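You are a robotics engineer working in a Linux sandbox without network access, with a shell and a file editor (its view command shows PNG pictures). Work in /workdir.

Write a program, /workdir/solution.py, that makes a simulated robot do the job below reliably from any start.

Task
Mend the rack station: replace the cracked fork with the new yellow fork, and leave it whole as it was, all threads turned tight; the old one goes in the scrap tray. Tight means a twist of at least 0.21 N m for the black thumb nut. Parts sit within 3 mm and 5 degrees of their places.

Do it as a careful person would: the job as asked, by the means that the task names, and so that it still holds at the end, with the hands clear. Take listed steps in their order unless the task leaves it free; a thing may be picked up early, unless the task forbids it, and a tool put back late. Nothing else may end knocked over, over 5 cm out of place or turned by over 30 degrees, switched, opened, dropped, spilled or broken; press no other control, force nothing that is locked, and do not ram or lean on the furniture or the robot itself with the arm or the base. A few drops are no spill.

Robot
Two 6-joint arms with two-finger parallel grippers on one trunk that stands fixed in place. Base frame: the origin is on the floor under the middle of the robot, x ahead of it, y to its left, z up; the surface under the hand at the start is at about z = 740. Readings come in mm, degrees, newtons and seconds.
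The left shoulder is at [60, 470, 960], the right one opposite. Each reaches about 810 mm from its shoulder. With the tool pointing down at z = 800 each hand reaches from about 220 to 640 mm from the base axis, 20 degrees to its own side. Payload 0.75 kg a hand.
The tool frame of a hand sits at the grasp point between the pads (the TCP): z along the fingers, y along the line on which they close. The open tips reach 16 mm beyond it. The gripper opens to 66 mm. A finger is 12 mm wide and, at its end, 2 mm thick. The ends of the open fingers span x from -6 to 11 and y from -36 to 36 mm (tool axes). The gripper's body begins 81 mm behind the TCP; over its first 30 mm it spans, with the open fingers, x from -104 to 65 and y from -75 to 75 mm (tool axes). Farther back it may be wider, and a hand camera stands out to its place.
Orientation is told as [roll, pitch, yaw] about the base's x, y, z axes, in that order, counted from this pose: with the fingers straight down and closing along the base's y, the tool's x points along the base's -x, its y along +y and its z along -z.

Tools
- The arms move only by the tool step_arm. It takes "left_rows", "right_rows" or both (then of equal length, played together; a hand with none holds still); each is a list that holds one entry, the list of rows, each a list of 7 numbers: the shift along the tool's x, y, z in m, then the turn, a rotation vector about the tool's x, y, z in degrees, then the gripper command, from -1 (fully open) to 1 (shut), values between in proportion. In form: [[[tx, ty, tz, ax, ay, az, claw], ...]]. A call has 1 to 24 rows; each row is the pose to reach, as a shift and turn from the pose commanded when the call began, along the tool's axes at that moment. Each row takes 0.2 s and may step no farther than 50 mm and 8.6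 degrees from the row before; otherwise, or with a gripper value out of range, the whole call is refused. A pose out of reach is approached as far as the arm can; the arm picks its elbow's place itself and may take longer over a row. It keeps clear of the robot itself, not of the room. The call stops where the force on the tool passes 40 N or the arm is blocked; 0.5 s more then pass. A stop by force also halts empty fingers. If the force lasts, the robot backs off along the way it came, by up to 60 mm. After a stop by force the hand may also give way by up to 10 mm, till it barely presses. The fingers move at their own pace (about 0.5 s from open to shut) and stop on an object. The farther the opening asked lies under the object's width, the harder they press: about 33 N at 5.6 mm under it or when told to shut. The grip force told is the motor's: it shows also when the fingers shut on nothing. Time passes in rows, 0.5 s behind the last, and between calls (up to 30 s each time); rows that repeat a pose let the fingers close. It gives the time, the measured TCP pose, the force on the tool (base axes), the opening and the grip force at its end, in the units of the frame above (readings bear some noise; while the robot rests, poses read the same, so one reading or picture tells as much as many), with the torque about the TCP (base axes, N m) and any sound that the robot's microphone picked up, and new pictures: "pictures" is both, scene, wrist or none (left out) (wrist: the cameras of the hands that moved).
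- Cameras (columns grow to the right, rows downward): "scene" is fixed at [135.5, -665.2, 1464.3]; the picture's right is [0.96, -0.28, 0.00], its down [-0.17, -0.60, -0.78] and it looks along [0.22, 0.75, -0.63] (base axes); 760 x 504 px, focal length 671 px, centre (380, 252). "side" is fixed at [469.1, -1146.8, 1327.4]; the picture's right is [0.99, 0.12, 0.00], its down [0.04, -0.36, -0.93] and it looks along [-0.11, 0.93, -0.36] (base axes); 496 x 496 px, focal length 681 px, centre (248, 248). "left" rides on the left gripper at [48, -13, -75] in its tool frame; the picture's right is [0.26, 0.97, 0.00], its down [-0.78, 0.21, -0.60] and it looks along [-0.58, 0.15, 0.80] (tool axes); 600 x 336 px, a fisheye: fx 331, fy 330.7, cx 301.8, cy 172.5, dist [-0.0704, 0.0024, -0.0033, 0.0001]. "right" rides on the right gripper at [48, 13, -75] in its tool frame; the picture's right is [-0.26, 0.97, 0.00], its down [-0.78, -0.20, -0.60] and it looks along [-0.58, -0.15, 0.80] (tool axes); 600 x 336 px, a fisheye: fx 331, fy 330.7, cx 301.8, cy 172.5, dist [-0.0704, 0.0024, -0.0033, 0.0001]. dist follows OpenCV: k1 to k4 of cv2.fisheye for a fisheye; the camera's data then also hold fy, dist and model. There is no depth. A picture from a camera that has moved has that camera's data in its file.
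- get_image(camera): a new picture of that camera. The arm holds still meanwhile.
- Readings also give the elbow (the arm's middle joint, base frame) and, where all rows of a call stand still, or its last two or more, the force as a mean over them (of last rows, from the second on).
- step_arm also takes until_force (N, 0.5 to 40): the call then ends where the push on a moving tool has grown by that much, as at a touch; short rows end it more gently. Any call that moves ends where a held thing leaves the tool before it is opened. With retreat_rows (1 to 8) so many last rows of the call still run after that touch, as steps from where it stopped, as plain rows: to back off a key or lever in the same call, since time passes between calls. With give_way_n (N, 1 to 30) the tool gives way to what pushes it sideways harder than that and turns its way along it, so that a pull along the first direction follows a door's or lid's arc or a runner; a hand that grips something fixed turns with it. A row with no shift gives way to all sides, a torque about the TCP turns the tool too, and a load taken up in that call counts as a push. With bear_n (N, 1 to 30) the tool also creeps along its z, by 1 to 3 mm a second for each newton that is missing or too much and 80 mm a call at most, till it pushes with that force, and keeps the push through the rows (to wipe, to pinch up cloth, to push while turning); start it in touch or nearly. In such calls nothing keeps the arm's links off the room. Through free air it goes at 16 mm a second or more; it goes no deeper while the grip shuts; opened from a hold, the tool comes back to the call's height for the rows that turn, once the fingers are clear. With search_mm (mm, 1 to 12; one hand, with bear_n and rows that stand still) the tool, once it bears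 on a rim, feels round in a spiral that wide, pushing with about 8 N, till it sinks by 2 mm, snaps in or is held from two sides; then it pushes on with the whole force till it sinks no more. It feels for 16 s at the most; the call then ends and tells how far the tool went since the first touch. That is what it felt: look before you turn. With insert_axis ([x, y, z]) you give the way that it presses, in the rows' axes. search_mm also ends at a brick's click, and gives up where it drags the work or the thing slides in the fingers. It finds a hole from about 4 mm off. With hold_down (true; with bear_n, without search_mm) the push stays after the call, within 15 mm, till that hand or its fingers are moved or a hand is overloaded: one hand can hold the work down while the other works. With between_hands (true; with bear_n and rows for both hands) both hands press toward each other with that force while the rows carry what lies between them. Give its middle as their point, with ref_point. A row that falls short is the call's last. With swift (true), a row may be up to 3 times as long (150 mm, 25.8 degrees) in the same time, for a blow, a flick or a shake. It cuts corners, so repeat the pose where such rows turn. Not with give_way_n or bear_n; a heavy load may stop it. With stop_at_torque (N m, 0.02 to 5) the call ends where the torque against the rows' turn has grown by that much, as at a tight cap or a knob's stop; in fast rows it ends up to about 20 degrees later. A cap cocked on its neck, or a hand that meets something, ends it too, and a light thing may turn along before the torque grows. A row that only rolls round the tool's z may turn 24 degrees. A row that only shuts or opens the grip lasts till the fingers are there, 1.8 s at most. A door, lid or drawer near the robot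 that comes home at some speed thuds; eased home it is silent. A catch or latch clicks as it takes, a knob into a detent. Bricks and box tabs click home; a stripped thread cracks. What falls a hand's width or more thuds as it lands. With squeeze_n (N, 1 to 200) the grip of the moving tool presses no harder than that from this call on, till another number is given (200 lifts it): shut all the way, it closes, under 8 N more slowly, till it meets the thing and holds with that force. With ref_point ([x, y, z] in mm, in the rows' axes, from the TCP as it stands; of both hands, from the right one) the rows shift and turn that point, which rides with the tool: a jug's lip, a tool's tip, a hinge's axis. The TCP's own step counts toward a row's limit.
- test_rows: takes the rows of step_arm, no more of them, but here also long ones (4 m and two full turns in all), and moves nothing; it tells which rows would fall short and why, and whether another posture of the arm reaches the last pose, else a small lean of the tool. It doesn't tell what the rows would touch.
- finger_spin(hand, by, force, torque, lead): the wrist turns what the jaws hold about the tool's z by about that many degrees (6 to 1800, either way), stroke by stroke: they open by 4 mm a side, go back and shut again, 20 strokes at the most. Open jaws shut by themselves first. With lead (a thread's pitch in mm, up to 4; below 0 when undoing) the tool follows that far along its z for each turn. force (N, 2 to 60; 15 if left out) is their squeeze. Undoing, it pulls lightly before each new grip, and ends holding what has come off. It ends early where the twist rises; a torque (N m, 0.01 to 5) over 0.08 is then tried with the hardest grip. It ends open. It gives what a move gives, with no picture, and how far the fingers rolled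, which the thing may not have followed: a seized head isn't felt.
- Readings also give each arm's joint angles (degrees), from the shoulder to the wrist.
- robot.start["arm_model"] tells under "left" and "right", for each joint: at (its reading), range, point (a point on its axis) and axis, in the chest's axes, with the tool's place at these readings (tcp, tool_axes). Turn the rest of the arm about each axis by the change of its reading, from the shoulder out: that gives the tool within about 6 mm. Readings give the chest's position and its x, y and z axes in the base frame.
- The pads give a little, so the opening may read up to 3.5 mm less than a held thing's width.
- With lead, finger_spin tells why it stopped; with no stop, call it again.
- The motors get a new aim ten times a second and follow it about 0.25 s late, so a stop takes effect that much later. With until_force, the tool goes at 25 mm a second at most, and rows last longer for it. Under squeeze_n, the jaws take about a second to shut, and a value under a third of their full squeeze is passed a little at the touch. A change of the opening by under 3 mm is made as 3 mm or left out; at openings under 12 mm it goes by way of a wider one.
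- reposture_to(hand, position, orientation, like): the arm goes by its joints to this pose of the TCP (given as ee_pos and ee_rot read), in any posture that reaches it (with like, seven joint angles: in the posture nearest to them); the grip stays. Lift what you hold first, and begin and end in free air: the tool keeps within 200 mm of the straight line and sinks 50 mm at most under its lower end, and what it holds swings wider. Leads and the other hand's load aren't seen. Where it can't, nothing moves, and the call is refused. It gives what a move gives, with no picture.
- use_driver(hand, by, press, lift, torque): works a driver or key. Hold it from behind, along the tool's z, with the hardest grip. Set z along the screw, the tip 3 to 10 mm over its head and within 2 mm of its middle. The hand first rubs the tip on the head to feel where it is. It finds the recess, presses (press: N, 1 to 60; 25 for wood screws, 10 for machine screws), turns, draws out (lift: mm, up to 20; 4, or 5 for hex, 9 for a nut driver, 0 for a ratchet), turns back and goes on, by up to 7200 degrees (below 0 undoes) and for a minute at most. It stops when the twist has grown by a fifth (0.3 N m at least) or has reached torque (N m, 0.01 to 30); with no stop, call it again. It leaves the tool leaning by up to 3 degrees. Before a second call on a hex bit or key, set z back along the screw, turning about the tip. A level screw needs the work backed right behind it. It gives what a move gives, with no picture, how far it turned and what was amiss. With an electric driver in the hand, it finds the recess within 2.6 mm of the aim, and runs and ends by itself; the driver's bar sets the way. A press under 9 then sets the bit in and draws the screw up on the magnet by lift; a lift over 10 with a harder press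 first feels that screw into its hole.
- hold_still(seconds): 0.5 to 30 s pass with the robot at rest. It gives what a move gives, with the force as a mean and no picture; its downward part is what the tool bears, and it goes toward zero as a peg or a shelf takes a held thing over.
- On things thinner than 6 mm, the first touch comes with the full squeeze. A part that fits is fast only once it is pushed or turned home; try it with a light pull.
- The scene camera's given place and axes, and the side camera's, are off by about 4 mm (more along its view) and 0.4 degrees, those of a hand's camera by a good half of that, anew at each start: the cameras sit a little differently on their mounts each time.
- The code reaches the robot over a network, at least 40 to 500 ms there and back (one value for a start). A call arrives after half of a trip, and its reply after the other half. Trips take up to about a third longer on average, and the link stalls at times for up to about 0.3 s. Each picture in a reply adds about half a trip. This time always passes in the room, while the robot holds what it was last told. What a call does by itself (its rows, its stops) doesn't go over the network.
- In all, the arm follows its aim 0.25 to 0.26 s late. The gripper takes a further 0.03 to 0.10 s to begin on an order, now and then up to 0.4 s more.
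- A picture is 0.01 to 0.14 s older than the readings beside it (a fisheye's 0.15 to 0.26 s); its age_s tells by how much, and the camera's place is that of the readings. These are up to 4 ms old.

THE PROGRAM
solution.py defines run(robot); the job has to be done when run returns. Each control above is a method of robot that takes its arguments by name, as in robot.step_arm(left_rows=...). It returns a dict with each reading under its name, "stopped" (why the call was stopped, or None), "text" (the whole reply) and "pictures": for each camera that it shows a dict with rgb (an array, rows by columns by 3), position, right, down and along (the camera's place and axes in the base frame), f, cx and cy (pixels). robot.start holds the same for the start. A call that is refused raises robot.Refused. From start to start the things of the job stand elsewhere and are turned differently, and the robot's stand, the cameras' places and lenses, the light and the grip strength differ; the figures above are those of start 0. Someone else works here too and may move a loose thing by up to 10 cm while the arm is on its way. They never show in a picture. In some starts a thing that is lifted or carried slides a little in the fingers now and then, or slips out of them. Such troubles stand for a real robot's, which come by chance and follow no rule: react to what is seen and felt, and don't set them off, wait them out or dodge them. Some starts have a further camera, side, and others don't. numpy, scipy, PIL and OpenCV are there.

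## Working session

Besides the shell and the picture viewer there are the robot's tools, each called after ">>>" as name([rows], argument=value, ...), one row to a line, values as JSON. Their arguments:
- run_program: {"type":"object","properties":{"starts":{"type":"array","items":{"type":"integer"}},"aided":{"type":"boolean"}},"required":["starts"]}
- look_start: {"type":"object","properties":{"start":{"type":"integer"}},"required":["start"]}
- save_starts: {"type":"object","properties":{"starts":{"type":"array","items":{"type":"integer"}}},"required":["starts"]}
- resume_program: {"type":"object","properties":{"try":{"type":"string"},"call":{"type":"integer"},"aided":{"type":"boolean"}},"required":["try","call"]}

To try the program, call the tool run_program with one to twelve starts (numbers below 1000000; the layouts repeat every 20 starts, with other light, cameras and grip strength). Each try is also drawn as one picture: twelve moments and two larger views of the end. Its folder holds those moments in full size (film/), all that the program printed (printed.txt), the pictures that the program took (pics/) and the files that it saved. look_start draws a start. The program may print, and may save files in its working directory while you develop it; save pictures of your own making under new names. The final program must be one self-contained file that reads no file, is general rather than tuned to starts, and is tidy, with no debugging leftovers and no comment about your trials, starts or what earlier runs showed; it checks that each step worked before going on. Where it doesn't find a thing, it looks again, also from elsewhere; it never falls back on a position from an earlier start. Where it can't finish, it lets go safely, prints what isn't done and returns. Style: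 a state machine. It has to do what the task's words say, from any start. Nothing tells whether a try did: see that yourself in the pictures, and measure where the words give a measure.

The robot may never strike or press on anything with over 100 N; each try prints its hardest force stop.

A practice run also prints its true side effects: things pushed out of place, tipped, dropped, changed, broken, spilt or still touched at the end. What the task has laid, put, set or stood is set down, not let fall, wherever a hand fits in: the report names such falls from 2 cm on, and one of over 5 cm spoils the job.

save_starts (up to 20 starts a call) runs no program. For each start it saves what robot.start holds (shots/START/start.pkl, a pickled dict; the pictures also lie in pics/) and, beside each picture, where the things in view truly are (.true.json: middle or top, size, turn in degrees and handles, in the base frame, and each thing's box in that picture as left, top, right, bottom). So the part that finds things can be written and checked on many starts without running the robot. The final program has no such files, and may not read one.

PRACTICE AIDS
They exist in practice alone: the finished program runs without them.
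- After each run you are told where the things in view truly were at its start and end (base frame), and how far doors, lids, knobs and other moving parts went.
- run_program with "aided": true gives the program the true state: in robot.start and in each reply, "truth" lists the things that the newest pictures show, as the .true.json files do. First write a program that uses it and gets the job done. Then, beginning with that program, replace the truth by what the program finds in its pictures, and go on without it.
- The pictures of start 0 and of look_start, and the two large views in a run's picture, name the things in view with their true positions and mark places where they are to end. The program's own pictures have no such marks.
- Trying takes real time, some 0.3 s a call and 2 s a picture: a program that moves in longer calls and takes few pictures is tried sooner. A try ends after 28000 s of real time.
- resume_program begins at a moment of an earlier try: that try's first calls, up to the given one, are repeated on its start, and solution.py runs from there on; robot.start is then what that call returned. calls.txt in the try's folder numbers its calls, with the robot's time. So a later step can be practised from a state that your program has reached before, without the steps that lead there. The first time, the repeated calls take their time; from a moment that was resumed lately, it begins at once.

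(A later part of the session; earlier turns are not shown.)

```bash
cd /workdir && ls dev && wc -l dev/p*.py solution.py && cat dev/xr.py && cat dev/opts.py | head -80
```

```text
ba0.py
bak
base.py
base0.py
cal1.pkl
calfinger.py
calfork.py
calh2.py
calh3.py
calholder.py
calstation.py
clear.py
dr.sh
dry.py
endprobe.py
ends.py
ev.sh
evalfind.py
evalset.py
fin.py
final_052.py
final_058.py
final_073.py
hev.py
hev2.py
hev3.py
holder_items.pkl
hset.pkl
hset.py
ims.py
kin0.py
leaf.py
leafev.py
leafset.pkl
lint.py
lyset.pkl
lyset.py
mc.py
mc2.py
mk.sh
mkset.py
model0.py
mont.py
ny.py
o.sh
old
opts.py
ov.py
p1_geom.py
p2_shapes.py
p3_parts.py
p4_view.py
p5_arm.py
p65_kit.py
p6_room.py
p75_find.py
p7_plan.py
p8_job.py
parmodel.py
pics.py
pm.py
r.sh
rec.py
samp.py
samples.pkl
sev.pkl
sev.py
sev2.py
sev3.py
sev4.py
sev5.py
slips.py
slst.py
sub.py
survev.py
sv.py
t.py
tq.py
tr.py
vis0.py
worlds.pkl
worlds2.pkl
x1.py
x2.py
xdrop.py
xdrop1.py
xh.py
xh2.py
xp.py
xr.py
xt.py
    98 dev/p1_geom.py
   139 dev/p2_shapes.py
   150 dev/p3_parts.py
   280 dev/p4_view.py
   306 dev/p5_arm.py
   164 dev/p65_kit.py
   109 dev/p6_room.py
   157 dev/p75_find.py
   233 dev/p7_plan.py
   678 dev/p8_job.py
    75 dev/parmodel.py
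     6 dev/pics.py
    16 dev/pm.py
  2456 solution.py
  4867 total
# experiment: lay the holder over on purpose, then let the job find and right it
def step(J,state):
    try: return getattr(J,state.name.lower())()
    except (Setback,J.robot.Refused,ValueError) as e: return State.RECOVER
def htruth(J):
    t=[t for t in REC.last.get('truth',[]) if 'holder' in t['name']]
    return (carry(inv(J.S0),t[0]['centre']).astype(int),t[0]['tilt']) if t else None
def EXP(J):
    h=J.kit.holder; rng=np.random.default_rng(SEED+int(abs(REC.start['left_ee_pos'][0]*10))); state=State.SURVEY if J.station is None else State.CHOOSE
    while not(state is State.CHOOSE and h.place is Place.TABLE): state=step(J,state)
    for trial in range(TRIALS):
        h.pinches=PINCH[trial%len(PINCH)](); h.failures=0; J.setbacks=0
        P=Planner(h,J.kit,J.arms,J.station,J.ground); found=None
        for _ in range(400):
            spot=carry(J.station,(rng.uniform(-170,30),rng.uniform(-280,270),0)); yaw=rng.uniform(0,360); lie=upright(*spot,yaw)
            if P.relief.room(carry(lie,sheet(-30,150,-25,25,0,10)),18)<-.5: continue
            for arm,grip,at in P.starts(h.at,P.holds()):
                for tip,turn_ in product((26,),(0,180)):
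                    g=yaw_of(grip@pose(matrix=DOWN)); T=lie@tipped(tip)@rolled(turn_-g); T=raised(T,8)
                    if P.can(arm,T,grip): found=arm,grip,at,T; break
                if found: break
            if found: break
        if not found: say('no way to lay it'); return
        arm,grip,at,T=found; J.move=Move(h,arm,grip,66,at,Place.TABLE,T)
        s=State.APPROACH
        while s in(State.APPROACH,State.GRASP): s=step(J,s)
        if s is State.SET_DOWN:
            for stop in (raised(T,30),): 
                keep=J.kit.holder; J.kit.holder=None; J.travel(arm,stop@inv(J.held)); J.kit.holder=keep
            J.go(arm,raised(T,2)@inv(J.held),pace=5.); h.place,h.at=Place.LOST,T; arm.fingers_to(66); s=State.RECOVER
        say('#### TRIAL',trial,'pinch',trial%len(PINCH),htruth(J)); n=0
        while not(s is State.CHOOSE and h.place is Place.TABLE) and n<22 and s not in(State.RETIRE,State.DONE):
            was=s; s=step(J,s); n+=1
            if was in(State.GRASP,State.SET_DOWN): say('  after',was.name,htruth(J),'gap',J.move.arm.gap if J.move else '')
        say('#### RESULT',h.place.name,htruth(J),'states',n)
        if h.place is not Place.TABLE: return
def _p(z,d): return lambda:[pinch_at(0,0,z,yaw,way*lean)@pose((0,0,d)) for yaw,lean,way in product(range(0,360,15),range(30,80,8),(1,-1))]
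SEED=1; TRIALS=4; PINCH=[_p(52,7),_p(46,12)]
RESUME=None; VERB=False; LOUD=''.split(',')
# experiment: lay the holder over on purpose, then let the job find and right it
def step(J,state):
    try: return getattr(J,state.name.lower())()
    except (Setback,J.robot.Refused,ValueError) as e: return State.RECOVER
def htruth(J):
    t=[t for t in REC.last.get('truth',[]) if 'holder' in t['name']]
    return (carry(inv(J.S0),t[0]['centre']).astype(int),t[0]['tilt']) if t else None
def EXP(J):
    h=J.kit.holder; rng=np.random.default_rng(SEED+int(abs(REC.start['left_ee_pos'][0]*10))); state=State.SURVEY if J.station is None else State.CHOOSE
    while not(state is State.CHOOSE and h.place is Place.TABLE): state=step(J,state)
    for trial in range(TRIALS):
        h.pinches=PINCH[trial%len(PINCH)](); h.failures=0; J.setbacks=0
        P=Planner(h,J.kit,J.arms,J.station,J.ground); found=None
        for _ in range(400):
            spot=carry(J.station,(rng.uniform(-170,30),rng.uniform(-280,270),0)); yaw=rng.uniform(0,360); lie=upright(*spot,yaw)
            if P.relief.room(carry(lie,sheet(-30,150,-25,25,0,10)),18)<-.5: continue
            for arm,grip,at in P.starts(h.at,P.holds()):
                for tip,turn_ in product((26,),(0,180)):
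                    g=yaw_of(grip@pose(matrix=DOWN)); T=lie@tipped(tip)@rolled(turn_-g); T=raised(T,8)
                    if P.can(arm,T,grip): found=arm,grip,at,T; break
                if found: break
            if found: break
        if not found: say('no way to lay it'); return
        arm,grip,at,T=found; J.move=Move(h,arm,grip,66,at,Place.TABLE,T)
        s=State.APPROACH
        while s in(State.APPROACH,State.GRASP): s=step(J,s)
        if s is State.SET_DOWN:
            for stop in (raised(T,30),): 
                keep=J.kit.holder; J.kit.holder=None; J.travel(arm,stop@inv(J.held)); J.kit.holder=keep
            J.go(arm,raised(T,2)@inv(J.held),pace=5.); h.place,h.at=Place.LOST,T; arm.fingers_to(66); s=State.RECOVER
        say('#### TRIAL',trial,'pinch',trial%len(PINCH),htruth(J)); n=0
        while not(s is State.CHOOSE and h.place is Place.TABLE) and n<22 and s not in(State.RETIRE,State.DONE):
            was=s; s=step(J,s); n+=1
            if was in(State.GRASP,State.SET_DOWN): say('  after',was.name,htruth(J),'gap',J.move.arm.gap if J.move else '')
        say('#### RESULT',h.place.name,htruth(J),'states',n)
        if h.place is not Place.TABLE: return
def _p(z,d): return lambda:[pinch_at(0,0,z,yaw,way*lean)@pose((0,0,d)) for yaw,lean,way in product(range(0,360,15),range(30,80,8),(1,-1))]
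SEED=1; TRIALS=4; PINCH=[_p(52,7),_p(46,12)]
```

```bash
cd /workdir && cat dev/rec.py && cat dev/mk.sh dev/r.sh && wc -c dev/p*_*.py
```

```text
# ---- development wrapper ----
import pickle as _pk, traceback as _tb, sys as _sys, io as _io, os as _os, glob as _glob, time as _time
np.set_printoptions(precision=1,suppress=True,linewidth=200)
_out=open('out.txt','w')
def tilt_of(a): return float(np.degrees(np.arccos(np.clip(abs(a[2, 2]), 0, 1))))
class _Rec:
    def __init__(s,r,start,n0=0): s.__dict__.update(r=r,start=start,log=[('start',{},start)],n0=n0,last=r.start,seen={})
    @property
    def n(s): return s.n0+len(s.log)-1
    def __getattr__(s,n):
        a=getattr(s.r,n)
        if n=='Refused': return a
        def f(**k):
            res=a(**k); s.log.append((n,k,res)); s.__dict__['last']={**s.last,**res}
            if res.get('stopped') and 'torque grew' not in res['stopped'] or res.get('sound'): say('  !',str(res.get('stopped'))[:90],res.get('sound') or '')
            if 'out of reach' in res.get('text',''): say('  ! out of reach')
            return res
        return f
def say(*a): print(REC.n,*[('%.2f'%x if isinstance(x,(float,np.floating)) else x) for x in a],file=_out,flush=True)
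def _nm(J,shape): return {BASE:'base',NUT:'nut',BAR:'bar',OLD_FORK:'old',NEW_FORK:'new',HOLDER:'holder',TRAY:'tray'}.get(shape,'fingers')
_TN={'old':'cracked fork','new':'yellow fork','bar':'clamp bar','nut':'black thumb nut','holder':'empty tool holder','tray':'scrap tray'}
def _truth(J,part,at):
    T=REC.last.get('truth') or []; S0=getattr(J,'S0',None)
    c=[t for t in T if t['name']==_TN[_nm(J,part.shape)]]
    if not c or S0 is None: return ''
    mid=carry(S0@inv(J.station)@at,part.shape.middle); t=min(c,key=lambda t:np.linalg.norm(t['centre']-mid))
    return 'true-belief %s yaw %.0f tilt %.0f/%.0f'%(np.round(t['centre']-mid).astype(int),wrap(t['yaw']+90-yaw_of(S0@inv(J.station)@at),180) if part.period else 0,t['tilt'],tilt_of(at))
def _odd(J):
    r=[]
    for t in REC.last.get('truth',[]):
        c=[p for p in J.kit.all if _TN[_nm(J,p.shape)]==t['name'] and p.at is not None and p.place is not Place.LOST]
        if t['name'] in _TN.values() and not any(np.linalg.norm(carry(J.S0@inv(J.station)@p.at,p.shape.middle)-t['centre'])<5 and t['tilt']<5 for p in c):
            r.append('%s %s yaw %d tilt %d'%(t['name'],carry(inv(J.S0),t['centre']).astype(int),t['yaw'],t['tilt']))
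    return r
def _patch(cls,name):
    def deco(f):
        old=getattr(cls,name); setattr(cls,name,lambda *a,**k:f(old,*a,**k))
    return deco
@_patch(Arm,'sight')
def _(old,arm,view,group,at,*a,**k):
    t0=arm.tool; r=old(arm,view,group,at,*a,**k); nm=_nm(JOB,group[0][0]); d=between(t0,arm.tool)
    if nm=='base':
        if r[1].count>20 and (r[1].score<.42 or np.abs(d).max()>2 and STATE not in('SURVEY','APPROACH')) or VERB: say('  see',arm.side[0],r[1].score,r[1].count,d)
    elif nm=='nut' and STATE in LOUD and a and a[0][2,2]>4: say('  gauge',r[1].score,r[1].count,'h',float(JOB.nut_height()),'saw',None if r[0] is None else float(r[0][2,3]-836))
    elif r[0] is None or r[1].score<.52 or np.abs(between(at,r[0])).max()>2.5 or VERB: say('  '+nm,r[1].score,r[1].count,None if r[0] is None else between(at,r[0])[[0,1,5]],d if np.abs(d).max()>1 else '')
    return r
@_patch(Job,'watch_load')
def _(old,J,arm,view,load):
    h=J.held; old(J,arm,view,load); d=between(h,J.held); back=inv(arm.tool@arm.mount); at=inv(arm.mount)@J.held
    e=Edges(view,load.group,at,[(s,back@p) for s,p in J.things()]); sc=e.score(at)
    if VERB or sc<.45 or np.abs(d).max()>2.5: say('  held',sc,len(e.points),d,_truth(J,load,arm.tool@J.held))
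@_patch(Job,'pick_out')
def _(old,J,view,camera,group,*a,**k):
    r=old(J,view,camera,group,*a,**k); (VERB or STATE!='SURVEY' or STATE in LOUD) and say('  pick',_nm(J,group[0][0]),r[1],None if r[0] is None else (r[0][:2,3],round(yaw_of(r[0])))); return r
def _rel(J):
    m=J.move; arm=m.arm
    if m.part.place is Place.HAND: return 'part',between(pose(),inv(m.target)@arm.tool@J.held)
    return 'tool',between(pose(),inv(m.part.at@m.grip)@arm.tool)[:3]
@_patch(Job,'go')
def _(old,J,arm,target,**k):
    try: old(J,arm,target,**k)
    finally:
        if (VERB or STATE in LOUD) and J.move and k.get('pace',30)<3: say('  go' if k.get('free') is False else '  fly',_rel(J)[1],'lag %.1f'%between(arm.tool,target)[2])
@_patch(Arm,'settle')
def _(old,arm,target,*a,**k):
    n=REC.n; r=old(arm,target,*a,**k)
    if VERB or REC.n-n>5: say('  settle',REC.n-n,between(arm.tool,target))
    return r
@_patch(Arm,'roll')
def _(old,arm,angle,*a,**k):
    t=arm.twist; r=old(arm,angle,*a,**k)
    if arm.gap<35 and (VERB or STATE in LOUD): say('  roll %.0f got %.1f'%(angle,arm.twist-t),'T',float(arm.resistance),'e5 %.1f'%yaw_of(inv(arm.read)@arm.aim),'z',float((inv(JOB.station)@arm.tool)[2,3]),'gap',arm.gap)
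    return r
@_patch(Job,'is_missing')
def _(old,J,part,sights,least=.5):
    fits=[locate(v,part.group,inv(c)@part.at,turned_doubt(PLACE_DOUBT,inv(c)),seen_from(c,J.things(part))) for v,c in sights]
    sc=[f.score for f in fits if f.count>=25]; r=old(J,part,sights,least)
    if sc and (max(sc)<least+.12 or STATE in LOUD): say('  shows',part.name,['%.2f/%d'%(f.score,f.count) for f in fits],'MISSING' if r else '')
    return r
def _tip(at): return round(float(np.degrees(np.arccos(np.clip(at[2,2],-1,1)))))
@_patch(Finder,'hint')
def _(old,F,sights,*a):
    t0=_time.process_time(); r=old(F,sights,*a); say('  hint',len(sights),None if r is None else (carry(inv(F.station),F.part.middle(r)).astype(int),_tip(r)),'%.0fs'%(_time.process_time()-t0)); return r
@_patch(Finder,'identify')
def _(old,F,hint,sights):
    t0=_time.process_time(); r=old(F,hint,sights); say('  ident',len(sights),float(r[0]),carry(inv(F.station),F.part.middle(r[1])).astype(int),'tip',_tip(r[1]),_truth(JOB,F.part,r[1]),'%.0fs'%(_time.process_time()-t0)); return r
@_patch(Finder,'note')
def _(old,F,at):
    old(F,at); say('  FOUND',F.part.name,F.part.place.name)
def _objects(J): return dict([('robot',J.robot),('job',J),('kit',J.kit)]+[(a.side,a) for a in J.arms]+[(p.name,p) for p in J.kit.all])
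_SKIP=('robot','chain','shape','grips','cloud','arms','kit','all','seat','width','opening','lead_','rest','period','tint','top','name','pinches','lies','lays','sames','twins')
def _snap(J,state):
    objs=_objects(J); ids={id(o):k for k,o in objs.items()}
    data={k:{a:(('MOVE',vars(v)) if isinstance(v,Move) else ('PLACE',v.name) if isinstance(v,Place) else v) for a,v in vars(o).items() if a not in _SKIP and not (a=='lead' and isinstance(o,Part))} for k,o in objs.items() if k not in('robot','kit')}
    class P(_pk.Pickler):
        def persistent_id(s,o): return ids.get(id(o)) or ('@'+o.name if isinstance(o,Place) else None)
    b=_io.BytesIO(); P(b).dump(data); SNAPS[REC.n]=(state.name,b.getvalue())
def _restore(J,blob):
    objs=_objects(J)
    class U(_pk.Unpickler):
        def persistent_load(s,k): return Place[k[1:]] if k[0]=='@' else objs[k]
    for k,d in U(_io.BytesIO(blob)).load().items():
        for a,v in d.items(): setattr(objs[k],a,Move(**v[1]) if isinstance(v,tuple) and v and isinstance(v[0],str) and v[0]=='MOVE' else Place[v[1]] if isinstance(v,tuple) and v and isinstance(v[0],str) and v[0]=='PLACE' else v)
def _state(st):
    @_patch(Job,st.name.lower())
    def _(old,J):
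        global STATE
        STATE=st.name; _snap(J,st); m=J.move; t0=_time.process_time()
        if st.name=='APPROACH':
            gi=[i for i,q in enumerate(m.part.grips) if np.allclose(q,m.grip)] if m.lay is None else 'lay %d leans %.0f %.0f'%(m.lay,tilt_of(m.start@m.grip),tilt_of(m.target@m.grip))
            say('==',m.part.name,m.arm.side,'grip',gi,'~%.0f'%tilt_of(m.grip),'%.0f'%m.arm.chain.stretch(J.station@m.part.seat@m.grip),m.part.place.name,'->',m.goal.name,(inv(J.station)@m.target)[:2,3],'t=%d'%REC.last['time_s'])
        elif st.name not in('CHOOSE','GRASP','SET_DOWN','UNSCREW','SURVEY'): say(st.name)
        try: r=old(J)
        except Exception as e: say('  SETBACK',repr(e)[:200]); raise
        finally:
            if st.name=='SEARCH' and hasattr(J,'S0'): say('  truth',_odd(J))
        if st.name=='SURVEY':
            tr={t['name']:t for t in REC.start.get('truth',[])}
            if 'clamp bar' in tr: J.S0=upright(*tr['clamp bar']['centre'][:2],740)
            cv2.imwrite('ground.png',np.clip(Relief(J.ground,J.things()).heights[0]-740,0,127).astype(np.uint8)[::-1,::-1]*2)
        if st.name in('LOWER_ON','SLIDE_IN') and _truth(J,m.part,m.part.at): say('  placed',between(m.target,m.part.at),_truth(J,m.part,m.part.at))
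        if _time.process_time()-t0>25: say('  cpu',_time.process_time()-t0)
        return r
for _s in State:
    if _s.name!='DONE': _state(_s)
SNAPS={}; STATE=''; EXP=None; FIX=lambda J:None
exec(open('/workdir/dev/opts.py').read())
def run(robot):
    global REC,JOB
    try:
        if RESUME:
            old=_pk.load(open(_glob.glob('/workdir/runs/%s*/snaps.pkl'%RESUME[0])[0],'rb')); name,blob=old['snaps'][RESUME[1]]
            SNAPS.update({k:v for k,v in old['snaps'].items() if k<RESUME[1]})
            REC=_Rec(robot,old['start'],RESUME[1]); JOB=Job(REC); _restore(JOB,blob); FIX(JOB); EXP(JOB) if EXP else JOB.run(State[name])
        else:
            REC=_Rec(robot,robot.start); JOB=Job(REC); EXP(JOB) if EXP else JOB.run()
        say('END t=%d setbacks %d'%(REC.last['time_s'],JOB.setbacks),[p.name for p,g in JOB.kit.undone()] or '')
    except Exception: say(_tb.format_exc()); print(_tb.format_exc()[-900:])
    finally:
        _pk.dump(dict(start=REC.start,snaps=SNAPS),open('snaps.pkl','wb')); _pk.dump([None]*REC.n0+REC.log,open('log.pkl','wb'))
cd /workdir/dev; cat p1_geom.py p2_shapes.py p3_parts.py p4_view.py p5_arm.py p6_room.py p65_kit.py p7_plan.py p75_find.py p8_job.py "$@" > ../solution.py
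# sh dev/r.sh [RUN CALL] [LOUD states]
if [ -n "$2" ]; then R="('$1',$2)"; else R=None; fi
echo "RESUME=$R; VERB=False; LOUD='$3'.split(',')" > /workdir/dev/opts.py; sh /workdir/dev/mk.sh rec.py
  2661 dev/p1_geom.py
  6221 dev/p2_shapes.py
  5613 dev/p3_parts.py
 14713 dev/p4_view.py
 13866 dev/p5_arm.py
  7695 dev/p65_kit.py
  5276 dev/p6_room.py
  8430 dev/p75_find.py
 11898 dev/p7_plan.py
 32457 dev/p8_job.py
108830 total
```

```bash
cd /workdir && cat dev/p8_job.py | head -360
```

```text
# --------------------------------------------------------------------------
# The job
# --------------------------------------------------------------------------

State = Enum("State", "SURVEY CHOOSE SEARCH APPROACH UNSCREW GRASP SET_DOWN LOWER_ON RUN_DOWN TIGHTEN SLIDE_IN INSPECT "
                      "RECOVER RETIRE DONE")

PITCH = 1.25
STROKE_END = 160.0
GROOVE_PLAY = 2.0
GROOVE_FEELS = np.array([(0, 0), (-2, 0), (2, 0), (0, 1.5), (0, -1.5), (-3.5, 0), (3.5, 0)], float)
FIRST_GAP = 1.2
TOUCH_TWIST = 0.14
WRIST_FRICTION = 0.07
TIGHT_TWISTS = (0.35, 0.35, 0.35, 0.35, 0.32, 0.29, 0.26)
LAST_TIGHTENINGS = 3
MAX_SETBACKS = 25
DEAD_END_SETBACKS = 9
WIDE_LOOK = dict(distance=260, lean=0)
NEAR_LOOK = dict(distance=180, lean=28)


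def flat_doubt(shift, yaw):
    return spread(shift, shift, 0.05, 0.05, 0.05, yaw)


class Job:
    """The state machine. Each state's method does its step, checks it, and names the next state."""

    def __init__(self, robot):
        self.robot = robot
        self.arms = [Arm(robot, "left"), Arm(robot, "right")]
        self.kit = Kit()
        self.station = None
        self.ground = UNSEEN_GROUND
        self.move = None
        self.held = None
        self.setbacks = 0
        self.tightenings_due = 0

    def run(self, state=State.SURVEY):
        while state is not State.DONE:
            try:
                state = getattr(self, state.name.lower())()
            except (Setback, self.robot.Refused, ValueError) as trouble:
                print(f"{state.name.lower()}: {trouble}")
                self.setbacks += DEAD_END_SETBACKS if isinstance(trouble, DeadEnd) else 1
                state = State.DONE if state is State.RETIRE else State.RECOVER

    # Seeing.

    def things(self, *but):
        return [] if self.station is None else [(BASE, self.station)] + self.kit.things(*but)

    def relief(self):
        """The heights to keep above. A lost part may stand anywhere on the table, or where it last was."""
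        lost = [part for part in self.kit.those(Place.LOST) if part.at is not None]
        floor = TABLE_Z + max((part.top + 8 for part in lost), default=0)
        things = self.things() + [(part.shape, part.at) for part in lost]
        return Relief(np.maximum(self.ground, np.float32(floor)), things)

    def load_of(self, arm):
        """The part in this hand, if any."""
        if self.move and self.move.arm is arm and self.move.part.place is Place.HAND:
            return self.move.part
        return None

    def look(self, arm):
        """Takes a hand's picture, checks how its load sits, and takes its bearings on the station."""
        view = arm.look()
        load = self.load_of(arm)
        if load:
            self.watch_load(arm, view, load)
            view.blockers.append((load.shape, inv(arm.mount) @ self.held))
        if self.station is not None:
            firm = [part for part in self.kit.those(Place.SEAT) if part.tight]
            group = [(BASE, pose())] + [(part.shape, inv(self.station) @ part.at) for part in firm]
            arm.sight(view, group, self.station, others=self.kit.things(*firm), least=0.4)
        return view

    def watch_load(self, arm, view, load):
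        """Follows a part that slides in the fingers; the holder may also roll between them."""
        pivot = inv(self.held) @ TIPS
        group, guess = [(load.shape, inv(pivot))], inv(arm.mount) @ TIPS
        roll = np.r_[0, 0, 0, pivot[2, :3]] * (2.0 if load.shape is HOLDER else 0.0)
        others = seen_from(arm.camera, self.things())
        still, slid = (locate(view, group, guess, turned_doubt(spread(*sigmas) + np.outer(roll, roll), guess), others)
                       for sigmas in ((0.3, 0.3, 0.3, 0.3, 0.5, 0.3), (3.5, 0.6, 3.5, 1, 6, 1)))
        fit = slid if slid.score > still.score + 0.06 else still
        if fit.score > 0.42:
            self.held = arm.mount @ fit.at @ inv(pivot)

    def confirm(self, arm, view, part, shift=6.0, least=0.5):
        """Measures anew where a part is that no hand holds. Tells whether it is there, as far as the view shows."""
        doubt = flat_doubt(shift, 0.05 if not part.period else 3.0 if part.shape is HOLDER else shift)
        if part.place is Place.ASTRAY:
            doubt = spread(*[shift / 2] * 6)
        centring = pose(part.shape.middle)
        at, fit = arm.sight(view, [(part.shape, inv(centring))], part.at @ centring, doubt, self.things(part), least)
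        if at is not None:
            part.at = at @ inv(centring)
        return at is not None or fit.count < 12

    def is_missing(self, part, sights, least=0.5):
        """Whether a part ought to show well in one of the sights, and shows in none."""
        fits = [locate(view, part.group, inv(camera) @ part.at, turned_doubt(PLACE_DOUBT, inv(camera)),
                       seen_from(camera, self.things(part))) for view, camera in sights]
        return max((fit.score for fit in fits if fit.count >= 25), default=1) < least

    def review(self, sights):
        """Gives up for lost the parts that are missing in these sights, and in close ones of their own."""
        for part in self.kit.those(Place.SEAT, Place.TABLE, Place.TRAY, Place.ASTRAY):
            if not self.kit.is_clamped(part) and self.is_missing(part, sights):
                if self.is_missing(part, chain(sights, self.close_sights(part.middle(), 3, **NEAR_LOOK))):
                    part.place = Place.LOST

    @staticmethod
    def lose(part, what):
        part.place = Place.LOST
        raise Setback(f"{part.name} {what}")

    def far_sights(self):
        """Pictures of the whole table from ever more places, each with its camera's pose."""
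        view = View(self.robot.get_image(camera="scene")["pictures"]["scene"])
        yield view, view.told
        for shift in ((0, 0, 0), (70, -110, -30), (40, 60, -50)):
            for arm in self.arms:
                self.park(arm, shift)
                yield self.look(arm), arm.camera
                self.park(arm)

    def close_sights(self, spot, count, distance, lean):
        """Pictures of a spot from the sides that show most of it, as near to that distance and lean as may be."""
        relief, around = self.relief(), spot + np.r_[ring(18, 0, count=8), ring(9, 6, count=4)]
        arms = sorted(self.arms, key=lambda arm: abs(arm.chain.shoulder[1] - spot[1]))
        stands = []
        for yaw in (45, -45, 100, -100, 0, 145, -145):
            for less, away, arm in product((0, lean), distance + np.arange(0, 121, 20), arms):
                tool = hand_at(*spot, yaw, lean - less) @ pose(-carry(arm.mount, (0, -0.15 * away, away)))
                if relief.admits(raised(tool, -15), FULL_GAP, 10) and arm.reaches(tool, 0):
                    camera = tool @ arm.mount
                    shown = unhidden(carry(inv(camera), around), seen_from(camera, self.things())).mean()
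                    stands.append((away / 400 + less / 100 - shown, arm, tool))
                    break
        for _, arm, tool in sorted(stands, key=lambda stand: stand[0])[:count]:
            self.park(self.other(arm))
            self.travel(arm, tool)
            yield self.look(arm), arm.camera

    def sweep(self, spot):
        """Sights of the table: around this spot, then of all of it from afar, then piece by piece."""
        spot = np.r_[spot[:2], TABLE_Z + 20]
        yield from self.close_sights(spot, 2, **WIDE_LOOK)
        for arm in self.arms:
            self.park(arm)
        yield from islice(self.far_sights(), 3)
        pieces = carry(self.station, sheet(-160, 50, -260, 220, 20, 170))
        for piece in sorted(pieces, key=lambda piece: np.linalg.norm(piece - spot)):
            yield from self.close_sights(piece, 1, **WIDE_LOOK)

    def pick_out(self, view, camera, group, spots, yaws, others=(), tint=None):
        """The best fit of the group, upright anywhere on the spots: its pose and its score."""
        back = inv(camera)
        doubt = turned_doubt(spread(5, 5, 1.5, 0.7, 0.7, 5), back)
        fits = [locate(view, group, back @ at, doubt, seen_from(camera, others), tries=1)
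                for at in scan(view, camera, group, spots, yaws, others, tint)]
        best = max((fit for fit in fits if fit.count > 20), key=lambda fit: fit.score, default=None)
        if best is None:
            return None, 0.0
        at = camera @ best.at
        return upright(*at[:2, 3], TABLE_Z, yaw_of(at)), best.score

    def find(self, part, sights):
        """Looks for a part that stands on the table until a picture shows it well."""
        x, y = self.station[:2, 3]
        spots = grid(max(x - 280, STAND_FRONT), x + 80, y - 360, y + 340, 4)
        yaws = np.arange(0, part.period, 6 if part.shape is TRAY else 10)
        best, best_score = None, 0.52
        for view, camera in sights:
            at, score = self.pick_out(view, camera, part.group, spots, yaws, self.things(part), part.tint)
            if score > best_score:
                best, best_score = at, score
            if best_score > 0.68:
                break
        if best is None:
            raise DeadEnd(f"{part.name} is nowhere to be seen")
        part.place, part.at = Place.TABLE, part.alike(best)

    def find_leaflet(self, sights):
        """The leaflet behind the station, if it shows: its foot as the best sight has it, its ends as they all do."""
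        x, y = self.station[:2, 3]
        group, spots = [(LEAFLET, pose())], grid(x + 110, x + 260, y - 120, y + 121, 6)

        def support(at):
            fits = [refine(view, group, inv(camera) @ at, inv(camera) @ at, turned_doubt(ROUGH, inv(camera)),
                           seen_from(camera, self.things())) for view, camera in sights]
            return sum(fit.count * (fit.score - 0.4) for fit in fits)

        finds = [self.pick_out(view, camera, group, spots, range(-9, 10, 3), self.things()) for view, camera in sights]
        foot, score = max(finds, key=lambda find: find[1])
        return max((foot @ pose((0, side, 0)) for side in range(-160, 161, 8)), key=support) if score > 0.52 else None

    # Moving.

    def other(self, arm):
        return self.arms[arm is self.arms[0]]

    def go(self, arm, target, **options):
        reply = arm.go(target, **options)
        load = self.load_of(arm)
        if load and abs(arm.gap - self.move.width) > 3.5:
            load.at = arm.tool @ self.held
            self.lose(load, "has left the hand")
        if reply["stopped"]:
            raise Setback(f"the {arm.side} arm was stopped")

    def travel(self, arm, target):
        """Goes to the target over everything in the way.

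        A load is carried slowly and low. The tall holder goes step by step, for it would topple if it slid down in the
        fingers and were dragged on.
        """
        load, target = self.load_of(arm), arm.within_reach(target)
        line = [arm.tool, *arm.course(arm.tool, target, 12.0)[:-4], target]
        heights = np.array([tool[2, 3] for tool in line])
        levels = np.full(len(line), heights.min()) if load else heights
        relief = self.relief()
        points = np.r_[HAND_BODY, finger_points(arm.gap), carry(self.held, load.cloud) if load else np.zeros((0, 3))]
        for _ in range(2):
            tools = [arm.within_reach(raised(tool, rise)) for tool, rise in zip(line, levels - heights)]
            needed = [tool[2, 3] + 14 - relief.room(carry(tool, points), 16) for tool in tools]
            levels = np.maximum(levels, 4 * np.ceil(maximum_filter1d(needed, 3) / 4))
        levels = np.minimum(np.maximum.accumulate(levels), np.maximum.accumulate(levels[::-1])[::-1])
        bends = np.flatnonzero(np.r_[True, np.abs(np.diff(levels, 2)) > 0.5, True])
        if load is self.kit.holder:
            bends = range(len(line))
        for stop in [raised(line[k], levels[k] - heights[k]) for k in bends] + [target]:
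            if np.abs(between(arm.tool, arm.within_reach(stop))).max() > 4:
                self.go(arm, stop, pace=12.0 if load else 30.0)

    def park(self, arm, shift=(0, 0, 0)):
        """Takes a hand up and out to its own side, from where its camera overlooks the table."""
        side = 1 if arm.side == "left" else -1
        x, y, z = np.array([230, 330, 1030]) + shift
        middle = (450, 0) if self.station is None else self.station[:2, 3] - (60, 0)
        self.travel(arm, hand_at(x, side * y, z, np.degrees(np.arctan2(middle[1] - side * y, middle[0] - x))))

    def draw(self, shift, steps=1):
        """Draws the held part straight out by this shift, and on while the soft arm lags far behind."""
        part, arm = self.move.part, self.move.arm
        begin, length = arm.tool, np.linalg.norm(shift)
        for share in chain(np.arange(1, steps + 1) / steps, 1 + np.array([4, 8, 12]) / length):
            self.go(arm, pose(share * shift) @ begin, pace=4.0, free=False)
            if between(begin, arm.tool)[:3] @ unit(shift) > length - 7:
                return
        self.go(arm, begin, pace=4.0, free=False)
        self.lose(part, "does not come free")

    def way_out_of_fork(self):
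        """If the hand holds the holder between a fork's prongs: the shift that takes it out."""
        part = self.move.part
        x, y, z = (inv(self.station @ part.seat) @ self.move.arm.tool @ self.held)[:3, 3]
        if part.shape is HOLDER and -50 < x < 10 and abs(y) < 12 and abs(z) < 10:
            return self.station[:3, :3] @ (-70 - x, 0, 1.5)
        return None

    def holding(self, height):
        """The tool's pose that has the held part this far above its target."""
        return raised(self.move.target, height) @ inv(self.held)

    def off_target(self):
        """The step from its target to where the held part is."""
        return between(self.move.target, self.move.arm.tool @ self.held)

    def press_down(self, rest=0.0, wiggle=0.0):
        """Lowers the held part until the hand lags behind because it stands. Gives its height there."""
        for height in rest - np.array([2.5, 5, 7.5, 10, 13]):
            self.go(self.move.arm, self.holding(height), pace=1.2, free=False, wiggle=wiggle)
            stands = self.off_target()[2]
            if stands - height > 3 and (stands < rest + 2.5 or stands - height > 10):
                break
        return stands

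    def let_go(self, place):
        """Opens the hand and draws it up clear of the part. Gives a picture from there."""
        move, part = self.move, self.move.part
        at = move.arm.tool @ self.held
        floor = move.target[2, 3] + (part.rest if place is Place.SEAT else 0)
        part.at = at if place is Place.LOST else upright(*at[:2, 3], floor, yaw_of(at))
        part.place = place
        self.withdraw()
        return self.look(move.arm)

    def withdraw(self):
        arm = self.move.arm
        arm.fingers_to(self.move.opening)
        self.go(arm, drawn_up(arm.tool, self.clear_height() + 10), pace=15.0, free=False)

    def clear_height(self):
        """How far over its grip the fingertips are clear of the part's top."""
        part = self.move.part
        return carry(part.at, part.cloud)[:, 2].max() + 26 - (part.at @ self.move.grip)[2, 3]

    # States.

    def survey(self):
        kit = self.kit
        for arm in self.arms:
            self.park(arm)
        seated = [kit.old_fork, kit.bar, *kit.nuts, kit.holder]
        group = [(BASE, pose())] + [(part.shape, part.seat) for part in seated]
        opening = View(self.robot.start["pictures"]["scene"])
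        for view, camera in chain([(opening, opening.told)], self.far_sights()):
            at, score = self.pick_out(view, camera, group, grid(280, 640, -300, 300, 5), range(-30, 31, 10))
            if score > 0.52:
                self.station = at
                break
        else:
            raise DeadEnd("the station is nowhere to be seen")
        for part in seated:
            part.place, part.at = Place.SEAT, self.station @ part.seat
        sights = self.far_sights()
        first = list(islice(sights, 3))
        for part in (kit.tray, kit.new_fork):
            self.find(part, chain(first, sights))
        leaflet = self.find_leaflet([(opening, opening.told), *first])
        self.ground = ground_heights(first, self.things(), self.station, leaflet)
        return State.CHOOSE

    def choose(self):
        kit, self.move = self.kit, None
        if self.setbacks > MAX_SETBACKS:
            return State.RETIRE
        if self.ground is UNSEEN_GROUND:
            return State.SURVEY
        if kit.those(Place.LOST):
            return State.SEARCH
        if not kit.nut_to_turn() and not kit.need():
            return State.INSPECT
        self.move = next_move(kit, self.arms, self.station, self.ground)
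        if self.move.part.place is not Place.SEAT:
            self.move.part.at = self.move.start
        return State.APPROACH

    def search(self):
        """Finds a lost part again, wherever and however it lies, unless the first looks show that more is amiss."""
        lost = self.kit.those(Place.LOST)
        for arm in self.arms:
            self.park(arm)
        if self.kit.tray in lost:
            self.find(self.kit.tray, self.far_sights())
            return State.CHOOSE
        part = min(lost, key=lambda part: part.failures)
        last, sweep = part.at, self.sweep(part.middle())
        first = list(islice(sweep, 2))
        self.review(first)
        if self.kit.those(Place.LOST) != lost:
            return State.CHOOSE
        finder = Finder(part, self.kit, self.station)
        sights, tried, best, best_score = [], [], None, 0.47
```

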